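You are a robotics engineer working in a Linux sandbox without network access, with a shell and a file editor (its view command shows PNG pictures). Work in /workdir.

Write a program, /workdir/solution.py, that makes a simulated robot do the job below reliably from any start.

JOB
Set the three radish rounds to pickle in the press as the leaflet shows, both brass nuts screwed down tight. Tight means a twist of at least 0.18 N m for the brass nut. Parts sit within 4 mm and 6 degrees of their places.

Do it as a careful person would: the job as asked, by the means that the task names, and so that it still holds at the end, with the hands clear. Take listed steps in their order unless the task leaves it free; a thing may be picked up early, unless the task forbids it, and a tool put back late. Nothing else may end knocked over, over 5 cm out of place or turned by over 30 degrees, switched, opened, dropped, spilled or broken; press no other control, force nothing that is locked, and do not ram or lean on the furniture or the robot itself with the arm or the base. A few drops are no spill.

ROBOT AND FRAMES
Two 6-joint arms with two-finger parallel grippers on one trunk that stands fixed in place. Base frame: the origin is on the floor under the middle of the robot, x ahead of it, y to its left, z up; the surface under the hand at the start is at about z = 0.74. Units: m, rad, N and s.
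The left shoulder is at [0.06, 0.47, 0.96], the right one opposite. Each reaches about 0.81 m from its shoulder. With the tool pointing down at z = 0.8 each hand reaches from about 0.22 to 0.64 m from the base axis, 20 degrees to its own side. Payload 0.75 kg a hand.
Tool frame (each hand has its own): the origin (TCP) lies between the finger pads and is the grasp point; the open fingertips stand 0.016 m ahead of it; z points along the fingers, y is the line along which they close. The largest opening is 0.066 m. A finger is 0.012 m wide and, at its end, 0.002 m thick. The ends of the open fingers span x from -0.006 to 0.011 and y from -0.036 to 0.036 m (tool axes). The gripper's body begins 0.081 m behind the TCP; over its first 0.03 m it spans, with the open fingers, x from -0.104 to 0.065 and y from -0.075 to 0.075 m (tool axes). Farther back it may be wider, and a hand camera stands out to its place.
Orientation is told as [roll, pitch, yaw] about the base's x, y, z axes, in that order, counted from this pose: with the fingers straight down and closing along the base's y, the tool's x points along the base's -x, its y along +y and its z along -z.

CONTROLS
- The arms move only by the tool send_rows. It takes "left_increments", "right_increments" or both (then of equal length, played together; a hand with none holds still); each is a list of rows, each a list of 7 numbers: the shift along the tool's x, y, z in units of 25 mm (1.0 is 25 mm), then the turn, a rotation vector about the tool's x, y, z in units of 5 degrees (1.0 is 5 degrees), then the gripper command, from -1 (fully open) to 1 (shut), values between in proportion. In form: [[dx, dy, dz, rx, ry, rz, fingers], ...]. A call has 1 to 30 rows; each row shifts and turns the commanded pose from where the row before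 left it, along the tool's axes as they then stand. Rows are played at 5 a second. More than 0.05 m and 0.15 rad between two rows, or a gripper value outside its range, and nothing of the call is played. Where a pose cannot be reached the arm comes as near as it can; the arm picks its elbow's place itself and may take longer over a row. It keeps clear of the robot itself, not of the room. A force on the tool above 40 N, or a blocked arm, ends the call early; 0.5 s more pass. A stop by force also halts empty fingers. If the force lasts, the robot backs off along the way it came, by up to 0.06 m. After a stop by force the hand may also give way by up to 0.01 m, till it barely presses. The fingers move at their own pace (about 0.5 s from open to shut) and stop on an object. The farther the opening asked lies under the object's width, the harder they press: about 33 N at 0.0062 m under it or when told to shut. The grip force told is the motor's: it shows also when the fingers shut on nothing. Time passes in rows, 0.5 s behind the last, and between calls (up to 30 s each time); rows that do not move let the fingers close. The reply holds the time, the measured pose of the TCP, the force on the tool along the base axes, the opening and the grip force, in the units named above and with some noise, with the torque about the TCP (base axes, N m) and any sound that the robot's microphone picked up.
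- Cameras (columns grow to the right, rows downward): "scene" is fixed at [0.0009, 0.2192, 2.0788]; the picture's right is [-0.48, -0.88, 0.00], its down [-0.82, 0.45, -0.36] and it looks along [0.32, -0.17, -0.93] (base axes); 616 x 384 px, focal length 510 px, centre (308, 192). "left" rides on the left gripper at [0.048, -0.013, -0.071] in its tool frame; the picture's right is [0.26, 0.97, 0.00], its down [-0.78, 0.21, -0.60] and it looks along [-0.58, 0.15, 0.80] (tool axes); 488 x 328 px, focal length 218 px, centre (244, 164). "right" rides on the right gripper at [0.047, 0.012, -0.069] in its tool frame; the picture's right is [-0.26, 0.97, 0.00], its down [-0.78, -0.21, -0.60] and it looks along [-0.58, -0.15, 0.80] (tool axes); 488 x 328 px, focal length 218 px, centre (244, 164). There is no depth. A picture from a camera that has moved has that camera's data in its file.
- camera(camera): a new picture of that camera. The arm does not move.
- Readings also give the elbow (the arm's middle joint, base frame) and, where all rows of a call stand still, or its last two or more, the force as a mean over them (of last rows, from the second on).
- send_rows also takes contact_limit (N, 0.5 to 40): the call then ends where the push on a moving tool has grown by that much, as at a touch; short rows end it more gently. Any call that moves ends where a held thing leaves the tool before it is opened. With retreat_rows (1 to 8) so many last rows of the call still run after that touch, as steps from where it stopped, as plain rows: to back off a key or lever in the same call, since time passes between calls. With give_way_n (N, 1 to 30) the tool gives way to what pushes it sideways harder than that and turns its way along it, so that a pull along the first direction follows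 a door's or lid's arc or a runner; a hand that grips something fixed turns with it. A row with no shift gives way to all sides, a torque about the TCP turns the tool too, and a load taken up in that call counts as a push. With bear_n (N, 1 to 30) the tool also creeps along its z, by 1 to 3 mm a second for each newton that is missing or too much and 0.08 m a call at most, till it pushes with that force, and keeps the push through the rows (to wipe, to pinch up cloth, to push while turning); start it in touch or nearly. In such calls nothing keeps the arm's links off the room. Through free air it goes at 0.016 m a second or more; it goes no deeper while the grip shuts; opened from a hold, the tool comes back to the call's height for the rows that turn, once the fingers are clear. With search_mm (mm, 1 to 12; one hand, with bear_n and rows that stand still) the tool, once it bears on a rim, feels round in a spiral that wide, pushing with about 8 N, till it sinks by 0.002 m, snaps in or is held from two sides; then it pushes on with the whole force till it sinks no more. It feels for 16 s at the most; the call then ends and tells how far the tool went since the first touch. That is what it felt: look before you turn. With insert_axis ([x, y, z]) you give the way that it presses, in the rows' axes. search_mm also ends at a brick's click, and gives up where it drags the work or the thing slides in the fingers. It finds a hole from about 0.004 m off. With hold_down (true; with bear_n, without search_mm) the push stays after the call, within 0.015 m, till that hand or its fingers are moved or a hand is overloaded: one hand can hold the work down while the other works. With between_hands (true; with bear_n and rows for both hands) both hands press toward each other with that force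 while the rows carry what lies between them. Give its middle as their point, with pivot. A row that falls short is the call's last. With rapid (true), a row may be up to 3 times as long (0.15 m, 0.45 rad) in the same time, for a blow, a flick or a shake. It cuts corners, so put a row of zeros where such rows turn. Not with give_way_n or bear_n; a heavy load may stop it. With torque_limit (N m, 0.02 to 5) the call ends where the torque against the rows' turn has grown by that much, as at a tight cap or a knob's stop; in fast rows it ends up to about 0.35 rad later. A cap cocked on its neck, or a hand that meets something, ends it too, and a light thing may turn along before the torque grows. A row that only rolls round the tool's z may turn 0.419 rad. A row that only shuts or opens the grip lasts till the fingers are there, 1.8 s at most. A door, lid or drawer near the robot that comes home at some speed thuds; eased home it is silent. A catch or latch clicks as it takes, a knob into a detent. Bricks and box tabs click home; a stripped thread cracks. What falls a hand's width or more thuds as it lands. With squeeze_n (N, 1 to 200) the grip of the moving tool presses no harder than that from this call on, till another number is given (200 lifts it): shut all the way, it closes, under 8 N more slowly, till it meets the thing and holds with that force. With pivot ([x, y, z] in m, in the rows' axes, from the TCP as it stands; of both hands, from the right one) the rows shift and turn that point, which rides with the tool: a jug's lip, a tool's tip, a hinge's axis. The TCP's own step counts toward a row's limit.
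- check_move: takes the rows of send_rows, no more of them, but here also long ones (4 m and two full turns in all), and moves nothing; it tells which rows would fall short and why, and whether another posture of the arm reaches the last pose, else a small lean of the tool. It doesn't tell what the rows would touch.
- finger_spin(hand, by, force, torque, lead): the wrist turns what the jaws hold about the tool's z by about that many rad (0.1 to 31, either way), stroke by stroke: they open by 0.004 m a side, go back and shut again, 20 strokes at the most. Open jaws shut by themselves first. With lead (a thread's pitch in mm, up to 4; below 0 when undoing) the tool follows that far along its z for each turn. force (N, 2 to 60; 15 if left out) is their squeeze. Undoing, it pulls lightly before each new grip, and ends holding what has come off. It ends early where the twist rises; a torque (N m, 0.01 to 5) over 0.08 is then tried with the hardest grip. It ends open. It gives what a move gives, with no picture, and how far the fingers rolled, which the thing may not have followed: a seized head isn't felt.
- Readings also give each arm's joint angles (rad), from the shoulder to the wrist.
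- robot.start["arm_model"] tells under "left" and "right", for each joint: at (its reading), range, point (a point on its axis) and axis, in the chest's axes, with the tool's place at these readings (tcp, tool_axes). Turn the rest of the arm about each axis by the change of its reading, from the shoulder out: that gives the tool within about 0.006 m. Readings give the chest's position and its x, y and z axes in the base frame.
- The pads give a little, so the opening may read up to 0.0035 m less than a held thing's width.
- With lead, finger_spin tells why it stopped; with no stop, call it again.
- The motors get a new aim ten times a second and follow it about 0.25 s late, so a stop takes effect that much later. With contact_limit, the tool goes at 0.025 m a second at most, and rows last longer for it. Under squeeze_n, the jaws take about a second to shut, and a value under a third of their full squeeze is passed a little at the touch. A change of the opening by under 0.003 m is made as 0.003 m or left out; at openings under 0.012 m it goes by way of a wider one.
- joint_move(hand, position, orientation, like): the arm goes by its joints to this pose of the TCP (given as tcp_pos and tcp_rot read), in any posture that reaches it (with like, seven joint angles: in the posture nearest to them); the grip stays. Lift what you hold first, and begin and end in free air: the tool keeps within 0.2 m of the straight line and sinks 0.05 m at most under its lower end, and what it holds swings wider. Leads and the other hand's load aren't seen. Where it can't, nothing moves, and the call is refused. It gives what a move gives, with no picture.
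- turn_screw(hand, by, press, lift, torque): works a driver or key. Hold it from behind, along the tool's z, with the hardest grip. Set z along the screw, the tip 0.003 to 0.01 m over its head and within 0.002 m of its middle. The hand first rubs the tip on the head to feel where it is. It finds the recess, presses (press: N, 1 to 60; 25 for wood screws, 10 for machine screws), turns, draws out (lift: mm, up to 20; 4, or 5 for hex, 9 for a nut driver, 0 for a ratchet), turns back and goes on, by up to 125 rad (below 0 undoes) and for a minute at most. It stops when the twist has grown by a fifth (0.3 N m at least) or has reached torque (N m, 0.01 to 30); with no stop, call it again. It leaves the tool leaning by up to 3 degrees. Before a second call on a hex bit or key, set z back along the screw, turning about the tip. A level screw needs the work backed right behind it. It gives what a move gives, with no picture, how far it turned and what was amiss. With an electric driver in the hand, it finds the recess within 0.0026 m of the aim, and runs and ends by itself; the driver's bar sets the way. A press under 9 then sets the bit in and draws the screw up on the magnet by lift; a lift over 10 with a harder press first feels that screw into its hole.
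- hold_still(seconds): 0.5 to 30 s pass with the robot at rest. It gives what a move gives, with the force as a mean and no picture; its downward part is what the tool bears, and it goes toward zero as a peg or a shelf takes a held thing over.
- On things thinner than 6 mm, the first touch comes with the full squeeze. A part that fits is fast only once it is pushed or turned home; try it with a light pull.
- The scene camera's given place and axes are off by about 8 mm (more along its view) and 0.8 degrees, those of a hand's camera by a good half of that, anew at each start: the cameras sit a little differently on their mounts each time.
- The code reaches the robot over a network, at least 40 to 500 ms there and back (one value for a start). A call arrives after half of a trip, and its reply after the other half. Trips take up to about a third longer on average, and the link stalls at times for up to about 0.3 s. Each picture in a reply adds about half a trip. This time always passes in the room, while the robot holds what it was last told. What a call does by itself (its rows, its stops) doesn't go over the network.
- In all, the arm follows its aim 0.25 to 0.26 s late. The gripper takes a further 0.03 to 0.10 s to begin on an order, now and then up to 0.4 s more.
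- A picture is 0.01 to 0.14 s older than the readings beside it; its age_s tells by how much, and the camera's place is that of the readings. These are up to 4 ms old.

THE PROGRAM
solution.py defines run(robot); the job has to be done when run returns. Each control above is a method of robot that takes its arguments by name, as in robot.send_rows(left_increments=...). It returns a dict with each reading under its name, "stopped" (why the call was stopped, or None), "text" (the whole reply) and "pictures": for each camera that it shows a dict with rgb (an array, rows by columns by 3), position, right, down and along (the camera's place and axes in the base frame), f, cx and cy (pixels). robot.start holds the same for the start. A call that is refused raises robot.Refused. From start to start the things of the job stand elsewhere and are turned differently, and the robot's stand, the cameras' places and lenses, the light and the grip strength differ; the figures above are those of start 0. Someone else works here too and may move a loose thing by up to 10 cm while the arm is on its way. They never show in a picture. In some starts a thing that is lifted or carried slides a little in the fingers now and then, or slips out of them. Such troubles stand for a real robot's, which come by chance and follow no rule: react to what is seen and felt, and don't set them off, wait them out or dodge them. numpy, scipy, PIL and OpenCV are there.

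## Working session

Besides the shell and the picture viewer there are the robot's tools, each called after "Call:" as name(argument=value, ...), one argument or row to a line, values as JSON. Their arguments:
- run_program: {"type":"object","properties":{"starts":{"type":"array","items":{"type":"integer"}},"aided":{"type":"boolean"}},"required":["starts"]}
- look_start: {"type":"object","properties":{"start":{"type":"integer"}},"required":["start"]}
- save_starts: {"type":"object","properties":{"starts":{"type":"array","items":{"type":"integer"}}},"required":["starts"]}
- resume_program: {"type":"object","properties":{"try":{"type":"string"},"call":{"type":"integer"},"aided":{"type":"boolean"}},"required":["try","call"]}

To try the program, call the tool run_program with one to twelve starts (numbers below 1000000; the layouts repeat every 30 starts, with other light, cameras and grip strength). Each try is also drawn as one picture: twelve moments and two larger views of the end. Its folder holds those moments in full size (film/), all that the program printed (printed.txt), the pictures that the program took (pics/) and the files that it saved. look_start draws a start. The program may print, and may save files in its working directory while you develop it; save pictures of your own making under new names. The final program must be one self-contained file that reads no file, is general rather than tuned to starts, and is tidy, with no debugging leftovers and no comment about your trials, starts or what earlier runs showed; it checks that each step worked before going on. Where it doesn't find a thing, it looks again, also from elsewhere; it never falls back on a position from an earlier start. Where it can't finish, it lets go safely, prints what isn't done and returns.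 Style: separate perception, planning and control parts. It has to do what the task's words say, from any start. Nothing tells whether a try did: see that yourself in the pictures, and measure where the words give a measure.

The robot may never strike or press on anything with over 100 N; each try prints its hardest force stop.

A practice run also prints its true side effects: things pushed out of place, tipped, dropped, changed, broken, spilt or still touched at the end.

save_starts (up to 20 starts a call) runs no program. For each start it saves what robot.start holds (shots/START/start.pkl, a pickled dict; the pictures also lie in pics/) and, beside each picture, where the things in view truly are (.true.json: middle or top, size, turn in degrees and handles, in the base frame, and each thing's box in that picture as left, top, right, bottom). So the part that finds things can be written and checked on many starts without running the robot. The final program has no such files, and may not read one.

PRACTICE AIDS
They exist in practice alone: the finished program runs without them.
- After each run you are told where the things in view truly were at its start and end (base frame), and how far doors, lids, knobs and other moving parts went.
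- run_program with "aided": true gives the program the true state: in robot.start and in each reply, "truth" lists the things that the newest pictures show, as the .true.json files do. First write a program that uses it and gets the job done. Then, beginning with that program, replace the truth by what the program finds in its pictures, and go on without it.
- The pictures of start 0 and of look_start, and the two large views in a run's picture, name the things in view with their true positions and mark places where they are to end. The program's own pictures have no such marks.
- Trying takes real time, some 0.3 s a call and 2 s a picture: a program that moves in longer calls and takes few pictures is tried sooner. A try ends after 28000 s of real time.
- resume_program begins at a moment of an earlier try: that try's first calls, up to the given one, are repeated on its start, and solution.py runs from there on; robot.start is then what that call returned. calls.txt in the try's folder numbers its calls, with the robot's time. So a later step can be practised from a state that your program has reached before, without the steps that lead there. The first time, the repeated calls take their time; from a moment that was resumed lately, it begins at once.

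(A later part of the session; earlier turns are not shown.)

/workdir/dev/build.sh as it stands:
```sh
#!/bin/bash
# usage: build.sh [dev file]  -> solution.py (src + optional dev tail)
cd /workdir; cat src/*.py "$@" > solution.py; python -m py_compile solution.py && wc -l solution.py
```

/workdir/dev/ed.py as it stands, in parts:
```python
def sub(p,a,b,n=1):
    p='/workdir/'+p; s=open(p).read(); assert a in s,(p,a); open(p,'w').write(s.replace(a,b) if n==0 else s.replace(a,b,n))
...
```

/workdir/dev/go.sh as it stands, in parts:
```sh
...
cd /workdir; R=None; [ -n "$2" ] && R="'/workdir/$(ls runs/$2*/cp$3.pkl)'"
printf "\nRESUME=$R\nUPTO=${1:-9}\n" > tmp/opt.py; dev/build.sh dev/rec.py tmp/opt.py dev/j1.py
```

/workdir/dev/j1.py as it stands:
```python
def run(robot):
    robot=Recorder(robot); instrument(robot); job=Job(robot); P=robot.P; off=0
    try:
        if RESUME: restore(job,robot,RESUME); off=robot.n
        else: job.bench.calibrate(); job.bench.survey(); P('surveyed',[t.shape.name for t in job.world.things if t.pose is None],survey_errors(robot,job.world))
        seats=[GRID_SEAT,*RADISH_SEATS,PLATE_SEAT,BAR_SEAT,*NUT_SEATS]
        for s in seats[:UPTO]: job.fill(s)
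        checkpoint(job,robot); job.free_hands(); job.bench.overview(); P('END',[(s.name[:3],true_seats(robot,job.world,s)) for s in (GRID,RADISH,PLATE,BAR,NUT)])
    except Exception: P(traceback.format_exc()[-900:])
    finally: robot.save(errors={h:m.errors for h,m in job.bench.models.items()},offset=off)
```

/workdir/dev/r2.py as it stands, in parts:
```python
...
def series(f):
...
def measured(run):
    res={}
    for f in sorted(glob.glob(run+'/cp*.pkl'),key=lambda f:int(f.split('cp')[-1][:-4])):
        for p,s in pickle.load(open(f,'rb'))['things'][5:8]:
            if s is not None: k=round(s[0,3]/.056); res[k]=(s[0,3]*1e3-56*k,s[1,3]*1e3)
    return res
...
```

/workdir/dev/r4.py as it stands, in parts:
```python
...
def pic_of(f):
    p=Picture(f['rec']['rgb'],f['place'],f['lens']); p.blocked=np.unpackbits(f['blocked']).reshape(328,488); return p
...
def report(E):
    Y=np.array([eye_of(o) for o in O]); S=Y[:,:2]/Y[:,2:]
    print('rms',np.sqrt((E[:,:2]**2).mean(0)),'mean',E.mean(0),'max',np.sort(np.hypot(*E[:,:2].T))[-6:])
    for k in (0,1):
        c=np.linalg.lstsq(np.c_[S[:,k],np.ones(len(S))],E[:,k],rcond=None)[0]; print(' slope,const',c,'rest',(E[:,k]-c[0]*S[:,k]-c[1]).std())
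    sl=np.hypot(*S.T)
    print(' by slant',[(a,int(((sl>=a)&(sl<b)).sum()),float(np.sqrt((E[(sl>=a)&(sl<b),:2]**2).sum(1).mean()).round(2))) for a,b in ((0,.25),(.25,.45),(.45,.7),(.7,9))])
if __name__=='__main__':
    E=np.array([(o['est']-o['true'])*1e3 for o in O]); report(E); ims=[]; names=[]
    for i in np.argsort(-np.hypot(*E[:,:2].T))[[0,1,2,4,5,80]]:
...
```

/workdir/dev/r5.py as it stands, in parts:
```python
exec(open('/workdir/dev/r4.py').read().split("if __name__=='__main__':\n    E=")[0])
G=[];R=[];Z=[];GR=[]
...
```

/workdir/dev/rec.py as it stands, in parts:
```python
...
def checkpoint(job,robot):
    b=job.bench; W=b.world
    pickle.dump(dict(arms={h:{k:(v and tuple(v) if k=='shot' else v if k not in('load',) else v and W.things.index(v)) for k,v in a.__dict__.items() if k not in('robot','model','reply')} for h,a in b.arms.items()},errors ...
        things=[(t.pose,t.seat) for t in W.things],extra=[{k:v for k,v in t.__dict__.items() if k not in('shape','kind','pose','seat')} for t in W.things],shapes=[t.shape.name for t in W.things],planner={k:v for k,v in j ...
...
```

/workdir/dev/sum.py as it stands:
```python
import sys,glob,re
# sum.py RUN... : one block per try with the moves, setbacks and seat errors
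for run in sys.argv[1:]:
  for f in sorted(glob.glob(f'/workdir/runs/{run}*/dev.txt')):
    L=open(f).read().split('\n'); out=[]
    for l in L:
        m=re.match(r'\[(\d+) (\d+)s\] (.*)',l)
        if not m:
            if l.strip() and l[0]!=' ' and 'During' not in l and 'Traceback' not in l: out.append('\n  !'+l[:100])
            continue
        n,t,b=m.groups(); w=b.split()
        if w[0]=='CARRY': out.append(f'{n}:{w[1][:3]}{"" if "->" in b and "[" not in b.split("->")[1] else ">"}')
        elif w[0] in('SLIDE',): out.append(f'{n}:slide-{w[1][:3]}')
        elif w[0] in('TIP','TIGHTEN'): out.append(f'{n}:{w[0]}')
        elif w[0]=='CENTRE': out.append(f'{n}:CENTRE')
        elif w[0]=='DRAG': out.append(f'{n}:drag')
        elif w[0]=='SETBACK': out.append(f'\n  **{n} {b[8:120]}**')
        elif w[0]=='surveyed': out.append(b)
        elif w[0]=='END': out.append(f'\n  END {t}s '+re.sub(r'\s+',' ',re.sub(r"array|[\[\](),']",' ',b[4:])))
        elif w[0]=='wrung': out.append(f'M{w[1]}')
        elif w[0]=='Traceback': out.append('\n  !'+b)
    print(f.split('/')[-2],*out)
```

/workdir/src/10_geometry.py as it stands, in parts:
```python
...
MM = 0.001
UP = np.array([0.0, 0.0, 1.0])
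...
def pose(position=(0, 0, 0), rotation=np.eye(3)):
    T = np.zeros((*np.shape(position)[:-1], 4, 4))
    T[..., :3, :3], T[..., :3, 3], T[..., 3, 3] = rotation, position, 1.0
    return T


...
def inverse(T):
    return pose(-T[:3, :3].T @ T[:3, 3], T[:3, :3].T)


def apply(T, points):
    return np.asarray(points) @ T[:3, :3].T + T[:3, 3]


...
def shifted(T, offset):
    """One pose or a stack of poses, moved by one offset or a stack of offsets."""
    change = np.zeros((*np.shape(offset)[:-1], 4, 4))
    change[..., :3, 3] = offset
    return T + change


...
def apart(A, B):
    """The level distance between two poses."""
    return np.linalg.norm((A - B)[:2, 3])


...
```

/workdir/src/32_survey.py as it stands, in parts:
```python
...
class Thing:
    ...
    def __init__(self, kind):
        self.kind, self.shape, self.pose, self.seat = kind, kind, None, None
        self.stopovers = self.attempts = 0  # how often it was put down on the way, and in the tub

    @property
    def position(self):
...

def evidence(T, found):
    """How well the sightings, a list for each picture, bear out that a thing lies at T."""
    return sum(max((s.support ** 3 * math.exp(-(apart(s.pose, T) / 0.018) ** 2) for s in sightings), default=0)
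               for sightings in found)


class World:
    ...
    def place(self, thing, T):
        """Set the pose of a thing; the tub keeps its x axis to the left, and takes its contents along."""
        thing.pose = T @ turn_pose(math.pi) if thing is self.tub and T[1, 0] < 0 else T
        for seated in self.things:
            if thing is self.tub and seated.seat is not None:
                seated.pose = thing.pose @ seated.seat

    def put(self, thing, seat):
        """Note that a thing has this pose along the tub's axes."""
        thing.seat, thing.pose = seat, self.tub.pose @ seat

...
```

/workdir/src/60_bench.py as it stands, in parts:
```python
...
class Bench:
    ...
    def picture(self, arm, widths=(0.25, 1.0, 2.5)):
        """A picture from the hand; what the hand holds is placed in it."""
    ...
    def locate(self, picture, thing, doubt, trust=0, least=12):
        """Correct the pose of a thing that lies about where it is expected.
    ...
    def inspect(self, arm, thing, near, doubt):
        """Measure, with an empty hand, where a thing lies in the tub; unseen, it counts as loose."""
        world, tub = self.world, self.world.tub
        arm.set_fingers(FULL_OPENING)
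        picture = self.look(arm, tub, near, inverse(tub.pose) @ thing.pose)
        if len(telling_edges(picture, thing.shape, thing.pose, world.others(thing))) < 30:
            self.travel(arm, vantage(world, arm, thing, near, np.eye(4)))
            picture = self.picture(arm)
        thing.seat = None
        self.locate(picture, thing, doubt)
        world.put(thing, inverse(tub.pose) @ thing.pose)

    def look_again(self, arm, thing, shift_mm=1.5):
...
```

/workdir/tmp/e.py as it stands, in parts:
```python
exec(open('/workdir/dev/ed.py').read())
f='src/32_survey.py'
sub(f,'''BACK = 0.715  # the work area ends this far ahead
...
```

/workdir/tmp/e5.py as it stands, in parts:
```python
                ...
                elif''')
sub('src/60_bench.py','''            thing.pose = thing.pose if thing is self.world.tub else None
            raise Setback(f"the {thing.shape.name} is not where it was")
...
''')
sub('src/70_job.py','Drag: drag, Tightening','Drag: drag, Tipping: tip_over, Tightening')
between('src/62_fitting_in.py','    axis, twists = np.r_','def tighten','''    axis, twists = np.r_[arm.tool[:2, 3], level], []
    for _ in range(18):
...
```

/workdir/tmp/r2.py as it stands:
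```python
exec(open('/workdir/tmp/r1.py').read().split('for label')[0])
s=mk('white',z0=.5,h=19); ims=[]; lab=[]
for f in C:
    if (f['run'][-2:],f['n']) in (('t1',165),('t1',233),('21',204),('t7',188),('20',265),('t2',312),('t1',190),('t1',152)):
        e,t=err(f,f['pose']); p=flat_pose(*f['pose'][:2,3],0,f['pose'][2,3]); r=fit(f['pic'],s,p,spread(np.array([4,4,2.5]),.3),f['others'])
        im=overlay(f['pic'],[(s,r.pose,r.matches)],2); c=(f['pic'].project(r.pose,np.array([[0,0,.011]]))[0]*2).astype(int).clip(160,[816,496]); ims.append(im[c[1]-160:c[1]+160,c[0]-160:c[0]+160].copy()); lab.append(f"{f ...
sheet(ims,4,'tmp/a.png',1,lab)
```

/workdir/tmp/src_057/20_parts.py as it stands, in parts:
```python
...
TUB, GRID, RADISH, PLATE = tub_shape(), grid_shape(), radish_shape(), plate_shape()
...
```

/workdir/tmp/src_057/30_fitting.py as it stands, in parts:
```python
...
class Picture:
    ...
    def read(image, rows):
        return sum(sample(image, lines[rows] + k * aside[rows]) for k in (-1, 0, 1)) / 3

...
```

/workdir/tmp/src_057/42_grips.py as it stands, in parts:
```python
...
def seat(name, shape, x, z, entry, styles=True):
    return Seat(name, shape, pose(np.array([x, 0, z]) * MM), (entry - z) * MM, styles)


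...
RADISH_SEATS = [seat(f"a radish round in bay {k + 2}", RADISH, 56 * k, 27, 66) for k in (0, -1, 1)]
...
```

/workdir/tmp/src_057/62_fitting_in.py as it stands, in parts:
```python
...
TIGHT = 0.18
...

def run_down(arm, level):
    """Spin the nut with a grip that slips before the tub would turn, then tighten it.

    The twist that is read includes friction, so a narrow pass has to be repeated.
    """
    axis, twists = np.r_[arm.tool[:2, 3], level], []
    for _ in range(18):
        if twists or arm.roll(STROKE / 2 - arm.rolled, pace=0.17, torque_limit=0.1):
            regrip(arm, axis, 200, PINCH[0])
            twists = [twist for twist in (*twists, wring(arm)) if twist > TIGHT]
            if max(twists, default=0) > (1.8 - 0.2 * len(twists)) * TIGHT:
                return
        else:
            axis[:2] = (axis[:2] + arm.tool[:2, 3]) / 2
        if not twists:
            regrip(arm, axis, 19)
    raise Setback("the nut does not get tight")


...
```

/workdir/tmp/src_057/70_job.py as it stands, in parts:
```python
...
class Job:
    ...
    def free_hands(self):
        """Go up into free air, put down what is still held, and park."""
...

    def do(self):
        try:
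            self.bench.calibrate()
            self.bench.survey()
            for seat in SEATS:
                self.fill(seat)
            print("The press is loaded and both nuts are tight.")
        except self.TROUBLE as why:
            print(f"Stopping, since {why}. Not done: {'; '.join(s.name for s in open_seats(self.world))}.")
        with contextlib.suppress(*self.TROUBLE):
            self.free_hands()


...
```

```bash
cd /workdir; python - <<'E'
exec(open('/workdir/dev/ed.py').read())
sub('src/60_bench.py','''        """Measure, with an empty hand, where a thing lies in the tub; unseen, it counts as loose."""''','''        """Measure, with an empty hand, where a round lies in the tub; unseen, it counts as loose."""''')
sub('src/60_bench.py','''        self.locate(picture, thing, doubt)
        world.put(thing, inverse(tub.pose) @ thing.pose)
''','''        self.locate(picture, thing, doubt)
        world.put(thing, round_in_tub(picture, tub.pose, thing.pose, RADISH_SEATS[0].pose[2, 3]))
''')
sub('src/32_survey.py','''def evidence(T, found):''','''def round_in_tub(picture, tub, T, level):
    """The pose, along the tub's axes, of a round that was sighted at T and should lie at this level.

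    Against the tub's edges its top shows 3 mm deeper than it is, which matters in a slanting view.
    """
    local, eye = inverse(tub) @ T, apply(inverse(tub), picture.place[:3, 3])
    sight = apply(local, RADISH.size[2] * UP) - eye
    deeper = 0.003 + np.clip(local[2, 3] - level, -0.004, 0.004)
    return shifted(local, deeper * sight * [1, 1, 0] / -sight[2])


def evidence(T, found):''')
sub('src/32_survey.py','''        self.stopovers = self.attempts = 0  # how often it was put down on the way, and in the tub
''','''        self.stopovers = self.attempts = 0  # how often it was put down on the way, and in the tub
        self.twist = 0.0  # what a nut has held
''')
sub('src/62_fitting_in.py','''    """Spin the nut with a grip that slips before the tub would turn, then tighten it.

    The twist that is read includes friction, so a narrow pass has to be repeated.
''','''    """Spin the nut with a grip that slips before the tub would turn, then tighten it; tells the twist.

    The twist that is read includes friction, so a narrow pass has to be repeated.
''')
sub('src/62_fitting_in.py','''* TIGHT:
                return
''','''* TIGHT:
                return max(twists)
''')
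sub('src/62_fitting_in.py','''        run_down(arm, level)
''','''        nut.twist = run_down(arm, level)
''')
sub('src/70_job.py','''    def do(self):''','''    def report(self):
        gap = max(min(apart(t.seat, seat.pose) for seat in RADISH_SEATS) for t in self.world.radishes)
        twists = " and ".join(f"{nut.twist:.2f}" for nut in self.world.nuts)
        print(f"The press is loaded. The rounds lie within {gap / MM:.1f} mm of their places, "
              f"and the nuts have held twists of {twists} N m.")

    def do(self):''')
sub('src/70_job.py','''            print("The press is loaded and both nuts are tight.")
''','''            self.report()
''')
sub('dev/j1.py',"checkpoint(job,robot); job.free_hands();","checkpoint(job,robot); job.report(); job.free_hands();")
E
cat > dev/r6.py <<'E'
exec(open('/workdir/dev/r4.py').read().split("if __name__=='__main__':\n    E=")[0])
report(np.array([(round_in_tub(pic_of(o['fits'][0]),o['fits'][0]['pose'],o['fits'][1]['pose'],.027)[:3,3]-o['true'])*1e3 for o in O]))
E
python dev/r6.py; grep -n "run_down\|wring\|inspect" dev/rec.py | cut -c1-260; dev/go.sh 9
```

```text
rms [0.46 0.48] mean [ 0.06  0.02 -0.33] max [1.03 1.05 1.05 1.08 1.19 1.24]
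 slope,const [-0.1   0.06] rest 0.4516841052089483
 slope,const [-0.49  0.05] rest 0.46316945221040834
 by slant [(0, 61, 0.64), (0.25, 3, 0.91), (0.45, 11, 0.72), (0.7, 8, 0.64)]
54:    old_w=G['wring']
56:    G['wring']=wr
2751 solution.py
```

Call:
run_program(
  starts=[33,55,31,34,35,37,59,27],
  aided=true,
)

```text
start 33: the program ran to its end; ended at 1262 s after 716 calls; force stops 0; side effects: none; picture: runs/059_start33/film.png
truly, at the start (base frame, m): radish round middle [0.425, 0.231, 0.751], turned -3.0 degrees; radish round middle [0.474, 0.144, 0.751], turned -138.0 degrees; radish round middle [0.289, -0.062, 0.757], turned -36.0 degrees; press tub middle [0.451, -0.112, 0.799], turned -89.0 degrees; drain grid middle [0.329, 0.117, 0.751], turned 7.0 degrees; pressing plate middle [0.612, -0.075, 0.76], turned -99.0 degrees; cross bar middle [0.447, -0.27, 0.748], turned 0.0 degrees; brass nut middle [0.488, -0.325, 0.749], turned -123.0 degrees; brass nut middle [0.615, -0.305, 0.749], turned 83.0 degrees; small cutting board middle [0.298, -0.102, 0.743], turned -66.0 degrees; noodle chute middle [0.447, 0.298, 0.764], turned 180.0 degrees; thumb nut middle [0.387, -0.58, 0.75], turned -90.0 degrees; leaflet middle [0.781, -0.077, 0.873], turned -90.0 degrees; noodle chute middle [0.447, 0.368, 0.764], turned 180.0 degrees; fan guard middle [0.557, -0.595, 0.774], turned -90.0 degrees
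truly, at the end (base frame, m): press tub middle [0.445, -0.007, 0.799], turned -91.0 degrees; drain grid middle [0.447, -0.009, 0.774], turned -91.0 degrees; pressing plate middle [0.446, -0.008, 0.809], turned -91.0 degrees; cross bar middle [0.445, -0.008, 0.838], turned 89.0 degrees; brass nut middle [0.444, -0.115, 0.855], turned 177.0 degrees; brass nut middle [0.447, 0.101, 0.855], turned -178.0 degrees; thumb nut middle [0.387, -0.58, 0.75], turned -90.0 degrees; thumb nut middle [0.387, -0.66, 0.75], turned -90.0 degrees; fan guard middle [0.557, -0.595, 0.774], turned -90.0 degrees; noodle chute middle [0.447, 0.368, 0.764], turned 180.0 degrees
Starting the step afresh: the grid is not where it was.
Starting the step afresh: the right arm stopped short (stopped in row 7 (right hand): the held thing left the tool; the commanded pose is now the measured one).
Starting the step afresh: the nut does not lie as was thought.
The press is loaded. The rounds lie within 1.8 mm of their places, and the nuts have held twists of 0.35 and 0.34 N m.

start 55: the program ran to its end; ended at 1260 s after 659 calls; force stops 0; side effects: none; picture: runs/059_start55/film.png
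truly, at the start (base frame, m): radish round middle [0.388, 0.174, 0.751], turned 176.0 degrees; radish round middle [0.381, 0.295, 0.751], turned -2.0 degrees; radish round middle [0.374, -0.043, 0.755], turned -13.0 degrees; press tub middle [0.514, 0.07, 0.799], turned -86.0 degrees; drain grid middle [0.544, 0.323, 0.751], turned -88.0 degrees; pressing plate middle [0.647, 0.186, 0.76], turned -86.0 degrees; cross bar middle [0.615, -0.123, 0.748], turned 7.0 degrees; brass nut middle [0.402, -0.142, 0.749], turned 78.0 degrees; brass nut middle [0.456, -0.167, 0.749], turned -102.0 degrees; small cutting board middle [0.324, 0.059, 0.743], turned -76.0 degrees; thumb nut middle [0.437, -0.43, 0.75], turned -90.0 degrees; noodle chute middle [0.497, 0.448, 0.764], turned 180.0 degrees; fan guard middle [0.607, -0.445, 0.774], turned -90.0 degrees; thumb nut middle [0.437, -0.51, 0.75], turned -90.0 degrees; noodle chute middle [0.497, 0.518, 0.764], turned 180.0 degrees
truly, at the end (base frame, m): press tub middle [0.479, 0.01, 0.799], turned -92.0 degrees; pressing plate middle [0.477, 0.011, 0.809], turned -91.0 degrees; cross bar middle [0.48, 0.011, 0.838], turned 88.0 degrees; brass nut middle [0.482, 0.118, 0.855], turned -133.0 degrees; brass nut middle [0.476, -0.098, 0.855], turned -29.0 degrees; short post middle [0.367, 0.662, 0.771], turned -90.0 degrees; short post middle [0.412, 0.662, 0.771], turned -90.0 degrees; medium post middle [0.457, 0.662, 0.791], turned -90.0 degrees; medium post middle [0.502, 0.662, 0.791], turned -90.0 degrees; thumb nut middle [0.437, -0.51, 0.75], turned -90.0 degrees; noodle chute middle [0.497, 0.588, 0.764], turned 180.0 degrees; tall post middle [0.547, 0.662, 0.811], turned -90.0 degrees; noodle chute middle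 [0.497, 0.518, 0.764], turned 180.0 degrees; post rack middle [0.502, 0.662, 0.751], turned -90.0 degrees; thumb nut middle [0.437, -0.43, 0.75], turned -90.0 degrees; noodle chute middle [0.497, 0.448, 0.764], turned 180.0 degrees
Starting the step afresh: the tub is not where it was.
The press is loaded. The rounds lie within 1.8 mm of their places, and the nuts have held twists of 0.37 and 0.35 N m.

start 31: the program ran to its end; ended at 1121 s after 629 calls; force stops 0; side effects: none; picture: runs/059_start31/film.png
truly, at the start (base frame, m): radish round middle [0.34, 0.193, 0.751], turned 149.0 degrees; radish round middle [0.315, -0.268, 0.751], turned 99.0 degrees; radish round middle [0.438, -0.247, 0.751], turned -158.0 degrees; press tub middle [0.51, -0.022, 0.799], turned -91.0 degrees; drain grid middle [0.491, 0.197, 0.751], turned 19.0 degrees; pressing plate middle [0.657, 0.029, 0.76], turned -92.0 degrees; cross bar middle [0.673, -0.221, 0.748], turned -91.0 degrees; brass nut middle [0.299, -0.071, 0.749], turned -82.0 degrees; brass nut middle [0.512, -0.216, 0.749], turned 154.0 degrees; small cutting board middle [0.372, -0.03, 0.743], turned -90.0 degrees; noodle chute middle [0.497, 0.348, 0.764], turned 180.0 degrees; noodle chute middle [0.497, 0.418, 0.764], turned 180.0 degrees
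truly, at the end (base frame, m): radish round middle [0.47, 0.045, 0.778], turned -90.0 degrees; press tub middle [0.471, -0.008, 0.799], turned -89.0 degrees; drain grid middle [0.473, -0.008, 0.774], turned 91.0 degrees; pressing plate middle [0.472, -0.011, 0.809], turned -89.0 degrees; cross bar middle [0.471, -0.008, 0.838], turned -89.0 degrees; brass nut middle [0.469, 0.1, 0.855], turned 123.0 degrees; brass nut middle [0.473, -0.116, 0.855], turned -131.0 degrees; short post middle [0.367, 0.562, 0.771], turned -90.0 degrees; short post middle [0.412, 0.562, 0.771], turned -90.0 degrees; medium post middle [0.457, 0.562, 0.791], turned -90.0 degrees; thumb nut middle [0.437, -0.61, 0.75], turned -90.0 degrees; thumb nut middle [0.437, -0.53, 0.75], turned -90.0 degrees; medium post middle [0.502, 0.562, 0.791], turned -90.0 degrees; tall post middle [0.547, 0.562, 0.811], turned -90.0 degrees; post rack middle [0.502, 0.562, 0.751], turned -90.0 degrees; noodle chute middle [0.497, 0.488, 0.764], turned 180.0 degrees
Starting the step afresh: the grid is not where it was.
The press is loaded. The rounds lie within 2.1 mm of their places, and the nuts have held twists of 0.34 and 0.33 N m.

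start 34: the program ran to its end; ended at 988 s after 515 calls; force stops 0; side effects: none; picture: runs/059_start34/film.png
truly, at the start (base frame, m): radish round middle [0.313, 0.151, 0.751], turned 137.0 degrees; radish round middle [0.342, -0.162, 0.751], turned -151.0 degrees; radish round middle [0.371, -0.057, 0.751], turned -73.0 degrees; press tub middle [0.491, 0.073, 0.799], turned -87.0 degrees; drain grid middle [0.41, 0.318, 0.751], turned -1.0 degrees; pressing plate middle [0.633, 0.171, 0.76], turned -71.0 degrees; cross bar middle [0.554, -0.099, 0.748], turned 6.0 degrees; brass nut middle [0.437, -0.206, 0.749], turned -113.0 degrees; brass nut middle [0.69, -0.188, 0.749], turned -115.0 degrees; small cutting board middle [0.372, 0.07, 0.743], turned -90.0 degrees; thumb nut middle [0.437, -0.51, 0.75], turned -90.0 degrees; noodle chute middle [0.497, 0.448, 0.764], turned -180.0 degrees; fan guard middle [0.607, -0.445, 0.774], turned -90.0 degrees; noodle chute middle [0.497, 0.518, 0.764], turned -180.0 degrees; leaflet middle [0.841, -0.76, 0.873], turned -90.0 degrees
truly, at the end (base frame, m): press tub middle [0.469, 0.003, 0.799], turned -90.0 degrees; pressing plate middle [0.47, 0.002, 0.809], turned -90.0 degrees; cross bar middle [0.47, 0.003, 0.838], turned 90.0 degrees; brass nut middle [0.47, -0.105, 0.855], turned 43.0 degrees; brass nut middle [0.468, 0.111, 0.855], turned 134.0 degrees; short post middle [0.367, 0.662, 0.771], turned -90.0 degrees; short post middle [0.412, 0.662, 0.771], turned -90.0 degrees; medium post middle [0.457, 0.662, 0.791], turned -90.0 degrees; noodle chute middle [0.497, 0.588, 0.764], turned -180.0 degrees; noodle chute middle [0.497, 0.518, 0.764], turned -180.0 degrees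; thumb nut middle [0.437, -0.43, 0.75], turned -90.0 degrees; post rack middle [0.502, 0.662, 0.751], turned -90.0 degrees; noodle chute middle [0.497, 0.448, 0.764], turned -180.0 degrees
The press is loaded. The rounds lie within 1.5 mm of their places, and the nuts have held twists of 0.33 and 0.36 N m.

start 35: the program ran to its end; ended at 1027 s after 614 calls; force stops 0; side effects: none; picture: runs/059_start35/film.png
truly, at the start (base frame, m): radish round middle [0.355, 0.197, 0.757], turned 19.0 degrees; radish round middle [0.642, 0.372, 0.751], turned 52.0 degrees; radish round middle [0.314, -0.039, 0.751], turned 77.0 degrees; press tub middle [0.488, 0.121, 0.799], turned -87.0 degrees; drain grid middle [0.439, 0.331, 0.751], turned 170.0 degrees; pressing plate middle [0.636, 0.047, 0.76], turned -113.0 degrees; cross bar middle [0.609, -0.167, 0.748], turned -132.0 degrees; brass nut middle [0.466, -0.102, 0.749], turned 164.0 degrees; brass nut middle [0.368, -0.103, 0.749], turned 94.0 degrees; small cutting board middle [0.348, 0.16, 0.743], turned -92.0 degrees; noodle chute middle [0.497, 0.498, 0.764], turned 180.0 degrees; thumb nut middle [0.437, -0.38, 0.75], turned -90.0 degrees; noodle chute middle [0.497, 0.568, 0.764], turned 180.0 degrees; thumb nut middle [0.437, -0.46, 0.75], turned -90.0 degrees
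truly, at the end (base frame, m): press tub middle [0.477, 0.009, 0.799], turned -89.0 degrees; pressing plate middle [0.478, 0.009, 0.809], turned -88.0 degrees; cross bar middle [0.478, 0.01, 0.838], turned -89.0 degrees; brass nut middle [0.479, -0.099, 0.855], turned -120.0 degrees; brass nut middle [0.475, 0.117, 0.855], turned 17.0 degrees; short post middle [0.367, 0.712, 0.771], turned -90.0 degrees; medium post middle [0.457, 0.712, 0.791], turned -90.0 degrees; medium post middle [0.502, 0.712, 0.791], turned -90.0 degrees; noodle chute middle [0.497, 0.568, 0.764], turned 180.0 degrees; thumb nut middle [0.437, -0.46, 0.75], turned -90.0 degrees; noodle chute middle [0.497, 0.638, 0.764], turned 180.0 degrees; noodle chute middle [0.497, 0.498, 0.764], turned 180.0 degrees; tall post middle [0.547, 0.712, 0.811], turned -90.0 degrees; post rack middle [0.502, 0.712, 0.751], turned -90.0 degrees; thumb nut middle [0.437, -0.38, 0.75], turned -90.0 degrees; tall post middle [0.592, 0.712, 0.811], turned -90.0 degrees
The press is loaded. The rounds lie within 2.3 mm of their places, and the nuts have held twists of 0.34 and 0.35 N m.

start 37: the program ran to its end; ended at 1328 s after 645 calls; force stops 0; side effects: none; picture: runs/059_start37/film.png
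truly, at the start (base frame, m): radish round middle [0.344, 0.228, 0.751], turned -60.0 degrees; radish round middle [0.309, 0.087, 0.751], turned 22.0 degrees; radish round middle [0.298, -0.191, 0.751], turned -10.0 degrees; press tub middle [0.484, 0.046, 0.799], turned -92.0 degrees; drain grid middle [0.51, 0.318, 0.751], turned -12.0 degrees; pressing plate middle [0.644, 0.158, 0.76], turned -84.0 degrees; cross bar middle [0.497, -0.12, 0.748], turned 0.0 degrees; brass nut middle [0.612, -0.18, 0.749], turned -70.0 degrees; brass nut middle [0.494, -0.202, 0.749], turned 82.0 degrees; small cutting board middle [0.372, 0.07, 0.743], turned -90.0 degrees; noodle chute middle [0.497, 0.448, 0.764], turned 180.0 degrees; noodle chute middle [0.497, 0.518, 0.764], turned 180.0 degrees
truly, at the end (base frame, m): press tub middle [0.476, 0.012, 0.799], turned -92.0 degrees; drain grid middle [0.478, 0.014, 0.774], turned -92.0 degrees; pressing plate middle [0.476, 0.012, 0.809], turned -92.0 degrees; cross bar middle [0.477, 0.013, 0.838], turned 88.0 degrees; brass nut middle [0.48, 0.12, 0.855], turned 156.0 degrees; brass nut middle [0.472, -0.096, 0.855], turned 3.0 degrees; short post middle [0.412, 0.662, 0.771], turned -90.0 degrees; medium post middle [0.457, 0.662, 0.791], turned -90.0 degrees; thumb nut middle [0.437, -0.51, 0.75], turned -90.0 degrees; medium post middle [0.502, 0.662, 0.791], turned -90.0 degrees; noodle chute middle [0.497, 0.588, 0.764], turned 180.0 degrees; tall post middle [0.547, 0.662, 0.811], turned -90.0 degrees; thumb nut middle [0.437, -0.43, 0.75], turned -90.0 degrees; noodle chute middle [0.497, 0.518, 0.764], turned 180.0 degrees; post rack middle [0.502, 0.662, 0.751], turned -90.0 degrees; noodle chute middle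 [0.497, 0.448, 0.764], turned 180.0 degrees
Starting the step afresh: the right arm stopped short (stopped in row 6 (right hand): the held thing left the tool; the commanded pose is now the measured one).
Starting the step afresh: the nut does not lie as was thought.
The press is loaded. The rounds lie within 1.1 mm of their places, and the nuts have held twists of 0.34 and 0.33 N m.

start 59: the program ran to its end; ended at 1085 s after 614 calls; force stops 0; side effects: none; picture: runs/059_start59/film.png
truly, at the start (base frame, m): radish round middle [0.328, 0.064, 0.755], turned 49.0 degrees; radish round middle [0.367, -0.306, 0.751], turned 39.0 degrees; radish round middle [0.314, -0.023, 0.755], turned 60.0 degrees; press tub middle [0.49, -0.019, 0.799], turned -90.0 degrees; drain grid middle [0.434, 0.224, 0.751], turned -136.0 degrees; pressing plate middle [0.634, 0.002, 0.76], turned -104.0 degrees; cross bar middle [0.56, -0.211, 0.748], turned -5.0 degrees; brass nut middle [0.534, -0.32, 0.749], turned 13.0 degrees; brass nut middle [0.645, -0.311, 0.749], turned -161.0 degrees; small cutting board middle [0.365, -0.041, 0.743], turned -82.0 degrees; noodle chute middle [0.497, 0.348, 0.764], turned -180.0 degrees; noodle chute middle [0.497, 0.418, 0.764], turned -180.0 degrees; noodle chute middle [0.497, 0.488, 0.764], turned -180.0 degrees
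truly, at the end (base frame, m): press tub middle [0.475, -0.012, 0.799], turned -89.0 degrees; drain grid middle [0.475, -0.012, 0.774], turned -89.0 degrees; pressing plate middle [0.476, -0.011, 0.809], turned -89.0 degrees; cross bar middle [0.475, -0.011, 0.838], turned 91.0 degrees; brass nut middle [0.476, -0.12, 0.855], turned 11.0 degrees; brass nut middle [0.473, 0.096, 0.855], turned -90.0 degrees; thumb nut middle [0.437, -0.61, 0.75], turned -90.0 degrees; thumb nut middle [0.437, -0.53, 0.75], turned -90.0 degrees; post rack middle [0.502, 0.562, 0.751], turned -90.0 degrees; noodle chute middle [0.497, 0.488, 0.764], turned -180.0 degrees; noodle chute middle [0.497, 0.418, 0.764], turned -180.0 degrees; fan guard middle [0.607, -0.545, 0.774], turned -90.0 degrees; noodle chute middle [0.497, 0.348, 0.764], turned -180.0 degrees
The press is loaded. The rounds lie within 1.0 mm of their places, and the nuts have held twists of 0.34 and 0.38 N m.

start 27: the program ran to its end; ended at 1097 s after 648 calls; force stops 0; side effects: none; picture: runs/059_start27/film.png
truly, at the start (base frame, m): radish round middle [0.395, -0.056, 0.751], turned 12.0 degrees; radish round middle [0.304, 0.156, 0.751], turned 168.0 degrees; radish round middle [0.365, -0.147, 0.751], turned 138.0 degrees; press tub middle [0.514, 0.087, 0.799], turned -92.0 degrees; drain grid middle [0.634, 0.334, 0.751], turned -1.0 degrees; pressing plate middle [0.644, 0.102, 0.76], turned 100.0 degrees; cross bar middle [0.553, -0.14, 0.748], turned 8.0 degrees; brass nut middle [0.6, -0.225, 0.749], turned -163.0 degrees; brass nut middle [0.441, -0.22, 0.749], turned 1.0 degrees; small cutting board middle [0.372, 0.07, 0.743], turned -90.0 degrees; noodle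 chute middle [0.497, 0.448, 0.764], turned 180.0 degrees; thumb nut middle [0.437, -0.43, 0.75], turned -90.0 degrees; noodle chute middle [0.497, 0.518, 0.764], turned 180.0 degrees
truly, at the end (base frame, m): press tub middle [0.474, 0.008, 0.799], turned -92.0 degrees; pressing plate middle [0.474, 0.009, 0.809], turned 88.0 degrees; cross bar middle [0.475, 0.009, 0.838], turned -92.0 degrees; brass nut middle [0.471, -0.1, 0.855], turned 174.0 degrees; brass nut middle [0.477, 0.116, 0.855], turned 133.0 degrees; short post middle [0.367, 0.662, 0.771], turned -90.0 degrees; short post middle [0.412, 0.662, 0.771], turned -90.0 degrees; medium post middle [0.457, 0.662, 0.791], turned -90.0 degrees; thumb nut middle [0.437, -0.51, 0.75], turned -90.0 degrees; noodle chute middle [0.497, 0.588, 0.764], turned 180.0 degrees; noodle chute middle [0.497, 0.518, 0.764], turned 180.0 degrees; thumb nut middle [0.437, -0.43, 0.75], turned -90.0 degrees; post rack middle [0.502, 0.662, 0.751], turned -90.0 degrees; noodle chute middle [0.497, 0.448, 0.764], turned 180.0 degrees
Starting the step afresh: the bar is not where it was.
The press is loaded. The rounds lie within 2.5 mm of their places, and the nuts have held twists of 0.33 and 0.34 N m.
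```

```bash
cd /workdir; python dev/sum.py 059 | cut -c1-260; python dev/r1.py | tail -9; python - <<'E'
exec(open('/workdir/dev/r2.py').read().split("if __name__")[0])
for run in sorted(glob.glob('runs/059*')):
    s=series(run+'/log.pkl'); m=measured(run)
    for k in sorted(m):
        ch=[v for i,v in enumerate(s[k]) if i==0 or np.hypot(v[1]-s[k][i-1][1],v[2]-s[k][i-1][2])>.5]
        if np.hypot(ch[-1][1]-m[k][0],ch[-1][2]-m[k][1])>1.1: print(run[5:],k,'meas',np.round(m[k],1),[tuple(map(float,c)) for c in ch])
E
```

```text
059_start27 surveyed [] [4, -1, 5, 5, 5, 1, 3, 3, 6, 5] 24:rad> 49:drag 70:bar> 95:drag 118:gri 157:rad 198:rad 240:rad 281:nut> 307:nut> 332:slide-pla 353:pla 389:bar 
  **395 the bar is not where it was** 400:bar 432:nut M0.33 529:nut M0.34 
  END 1097s  gri 1. -1. 22.5 0 rad pla 1. 0. 49. 0 bar 1. -1. 90. 0 nut -108. -0.8 107.2 0 108. 0.8 107.2 0 
059_start31 surveyed [] [4, -1, 2, 7, 6, 5, 1, 5, 3, 5] 24:drag 44:drag 69:gri 
  **76 the grid is not where it was** 81:gri 119:rad 162:rad 201:rad 244:slide-pla 262:pla 298:slide-bar 319:bar 352:nut M0.1 M0.33 484:nut M0.06 M0.34 
  END 1120s  gri -0. -2. 22.5 0 rad 53. 0.1 27.5 0 pla -3. -0.9 49. 0 bar 0. 0. 90. 0 nut 108. 0.1 107.2 0 -108. -0.1 107.2 0 
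059_start33 surveyed [] [4, -1, 3, 4, 4, 6, 3, 6, 5, 5] 51:gri> 
  **55 the grid is not where it was** 60:drag 80:gri 117:rad 160:rad> 188:rad 234:rad 289:CENTRE 310:nut> 337:slide-pla 354:pla 392:bar 427:nut 
  **442 the right arm stopped short (stopped in row 7 (right hand): the held thing left the tool; the commanded pose is ** 451:nut 
  **453 the nut does not lie as was thought** 458:fal> 482:TIP 508:nut M0.34 605:nut M0.35 
  END 1261s  gri -2. -2. 22.5 0 rad pla -1. -1. 49. 0 bar -1. -0. 90. 0 nut -108. -0.9 107.2 0 108. -0.1 107.2 0 
059_start34 surveyed [] [3, -1, 4, 7, 2, 1, 0, 2, 2, 1] 24:bar> 50:drag 71:gri 112:rad 156:rad 194:rad 235:nut> 261:pla 303:bar 336:nut M0.36 418:nut M0.33 
  END 987s  gri -1. 0. 22.5 0 rad pla -1. -1. 49. 0 bar 0. -1. 90. 0 nut -108. -1. 107.2 0 108. 1. 107.2 0 
059_start35 surveyed [] [9, -1, 13, 8, 10, 11, 14, 9, 8, 9] 24:nut> 47:drag 68:gri 111:rad 154:rad 196:rad 236:nut> 261:slide-pla 281:slide-pla 302:slide-pla 322:pla 361:bar 397:nut M0.1 M0.35 522:nut M0.34 
  END 1027s  gri rad pla -0. -1. 49. 0 bar 1. -1. 90. 0 nut -108. -0.1 107.2 0 108. 0.1 107.2 0 
059_start37 surveyed [] [5, -1, 4, 7, 7, 2, 3, 6, 8, 10] 25:bar> 51:drag 72:gri 112:rad 152:rad 194:rad 236:nut> 
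  **250 the right arm stopped short (stopped in row 6 (right hand): the held thing left the tool; the commanded pose is ** 259:nut> 284:slide-pla 305:pla 342:bar 375:nut M0.34 477:nut 
  **483 the nut does not lie as was thought** 488:TIP 516:TIP 541:nut M0.33 
  END 1327s  gri 2.1 -1.9 22.5 0 rad pla 0. 0. 49. 0 bar 1. -1. 90. 0 nut 108.1 -0.2 107.2 0 -108.1 0.2 107.2 0 
059_start55 surveyed [] [6, -1, 10, 7, 5, 4, 7, 9, 4, 3] 25:bar> 50:drag 70:drag 94:gri 
  **114 the tub is not where it was** 133:gri 172:rad 213:rad> 237:rad 276:rad 319:nut> 345:slide-pla 365:pla 404:bar 437:nut> 462:nut M0.37 556:nut M0.35 
  END 1259s  gri -1.1 2. 22.5 0 rad pla 0.9 2. 49. 0 bar 1. -1. 90. 0 nut 108. 0.8 107.2 0 -108. -0.8 107.2 0 
059_start59 surveyed [] [8, -1, 6, 10, 9, 6, 6, 10, 11, 10] 25:drag 45:drag 67:gri 111:rad 153:rad> 176:rad 213:rad> 241:rad 277:nut> 304:slide-pla 324:pla 359:bar 392:nut M0.1 M0.38 506:nut M0.34 
  END 1084s  gri 0. 0. 22.5 0 rad pla 1. -1. 49. 0 bar 1. -0. 90. 0 nut -108. 0.9 107.2 0 108. 0.1 107.2 0 
059_start27/ (-0.0,+0.0)@400 (+1.1,-2.0)@400 (+1.0,-0.0)@400 grid [ 1. -1.] max 2.2
059_start31/ (-2.0,+0.0)@305 (+1.0,-0.0)@305 (-3.0,+0.1)@629 grid [-0. -2.] max 3.0
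059_start33/ (+0.0,-1.0)@544 (-2.0,-1.0)@544 (+0.0,-0.0)@544 grid [-2. -2.] max 2.2
059_start34/ (+0.0,-1.0)@461 (-1.0,+0.0)@461 (+1.0,+1.0)@461 grid [-1.  0.] max 1.4
059_start35/ (+0.0,-2.0)@559 (-2.0,-2.0)@559 (-1.0,+0.0)@559 grid [-1. -1.] max 2.8
059_start37/ (+2.0,+0.1)@483 (+0.0,+0.0)@483 (-0.9,-2.1)@483 grid [ 2.1 -1.9] max 2.3
059_start55/ (+1.0,-0.9)@597 (-2.0,-1.1)@597 (-1.0,+0.9)@597 grid [-1.1  2. ] max 2.2
059_start59/ (-0.0,+0.0)@541 (+0.0,-1.0)@541 (-1.0,-1.0)@541 grid [0. 0.] max 1.4
[1.41 2.26 3.16 4.47] 114
059_start27 1 meas [ 1.7 -0.9] [(281.0, 1.0, -0.0)]
059_start31 1 meas [-1.9 -0.3] [(244.0, -3.0, -0.9), (528.0, -2.0, -0.9), (629.0, -3.0, 0.1)]
059_start33 -1 meas [ 1.5 -0.9] [(234.0, 2.0, -0.9), (265.0, 1.0, -1.0), (273.0, 0.0, -1.0)]
059_start33 0 meas [-0.5  0.3] [(160.0, 0.0, 0.0), (265.0, -1.0, -0.0), (273.0, -2.0, -0.0), (310.0, -2.0, -1.0)]
059_start34 1 meas [ 0.9 -0.2] [(235.0, 1.0, 0.0), (339.0, 1.0, 1.0), (372.0, 1.0, 0.0), (424.0, 1.0, 1.0)]
059_start35 -1 meas [ 1.2 -1. ] [(196.0, 1.0, -1.0), (528.0, 0.0, -2.0)]
059_start35 1 meas [0.2 0.1] [(236.0, 0.0, 0.0), (528.0, -1.0, 0.0)]
059_start37 1 meas [-0.2 -1. ] [(236.0, 0.1, -1.0), (346.0, -0.9, -2.1), (416.0, -0.9, -1.1), (483.0, -0.9, -2.1)]
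059_start59 0 meas [0.6 0. ] [(153.0, 0.0, 0.0), (362.0, 0.0, -1.0)]
```

```bash
cd /workdir; dev/build.sh; diff tmp/final_058.py solution.py; awk 'length>112' solution.py | wc -l; tail -32 solution.py; cp solution.py tmp/final_060.py; cp -r src tmp/src_060
```

```text
2636 solution.py
931a932
>         self.twist = 0.0  # what a nut has held
985a987,997
> def round_in_tub(picture, tub, T, level):
>     """The pose, along the tub's axes, of a round that was sighted at T and should lie at this level.
> 
>     Against the tub's edges its top shows 3 mm deeper than it is, which matters in a slanting view.
>     """
>     local, eye = inverse(tub) @ T, apply(inverse(tub), picture.place[:3, 3])
>     sight = apply(local, RADISH.size[2] * UP) - eye
>     deeper = 0.003 + np.clip(local[2, 3] - level, -0.004, 0.004)
>     return shifted(local, deeper * sight * [1, 1, 0] / -sight[2])
> 
> 
2110c2122
<         """Measure, with an empty hand, where a thing lies in the tub; unseen, it counts as loose."""
---
>         """Measure, with an empty hand, where a round lies in the tub; unseen, it counts as loose."""
2119c2131
<         world.put(thing, inverse(tub.pose) @ thing.pose)
---
>         world.put(thing, round_in_tub(picture, tub.pose, thing.pose, RADISH_SEATS[0].pose[2, 3]))
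2482c2494
<     """Spin the nut with a grip that slips before the tub would turn, then tighten it.
---
>     """Spin the nut with a grip that slips before the tub would turn, then tighten it; tells the twist.
2492c2504
<                 return
---
>                 return max(twists)
2504c2516
<         run_down(arm, level)
---
>         nut.twist = run_down(arm, level)
2603a2616,2621
>     def report(self):
>         gap = max(min(apart(t.seat, seat.pose) for seat in RADISH_SEATS) for t in self.world.radishes)
>         twists = " and ".join(f"{nut.twist:.2f}" for nut in self.world.nuts)
>         print(f"The press is loaded. The rounds lie within {gap / MM:.1f} mm of their places, "
>               f"and the nuts have held twists of {twists} N m.")
> 
2610c2628
<             print("The press is loaded and both nuts are tight.")
---
>             self.report()
0
            if seat.name not in (other.name for other in open_seats(self.world)):
                return
            try:
                move = self.world.tub.pose is not None and self.planner.next_move(seat)
                if not move:
                    self.give_up_on(seat)
                self.perform(move)
            except self.TROUBLE as why:
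                self.recover(why)
        raise Setback("a step has failed too often")

    def report(self):
        gap = max(min(apart(t.seat, seat.pose) for seat in RADISH_SEATS) for t in self.world.radishes)
        twists = " and ".join(f"{nut.twist:.2f}" for nut in self.world.nuts)
        print(f"The press is loaded. The rounds lie within {gap / MM:.1f} mm of their places, "
              f"and the nuts have held twists of {twists} N m.")

    def do(self):
        try:
            self.bench.calibrate()
            self.bench.survey()
            for seat in SEATS:
                self.fill(seat)
            self.report()
        except self.TROUBLE as why:
            print(f"Stopping, since {why}. Not done: {'; '.join(s.name for s in open_seats(self.world))}.")
        with contextlib.suppress(*self.TROUBLE):
            self.free_hands()


def run(robot):
    Job(robot).do()
```

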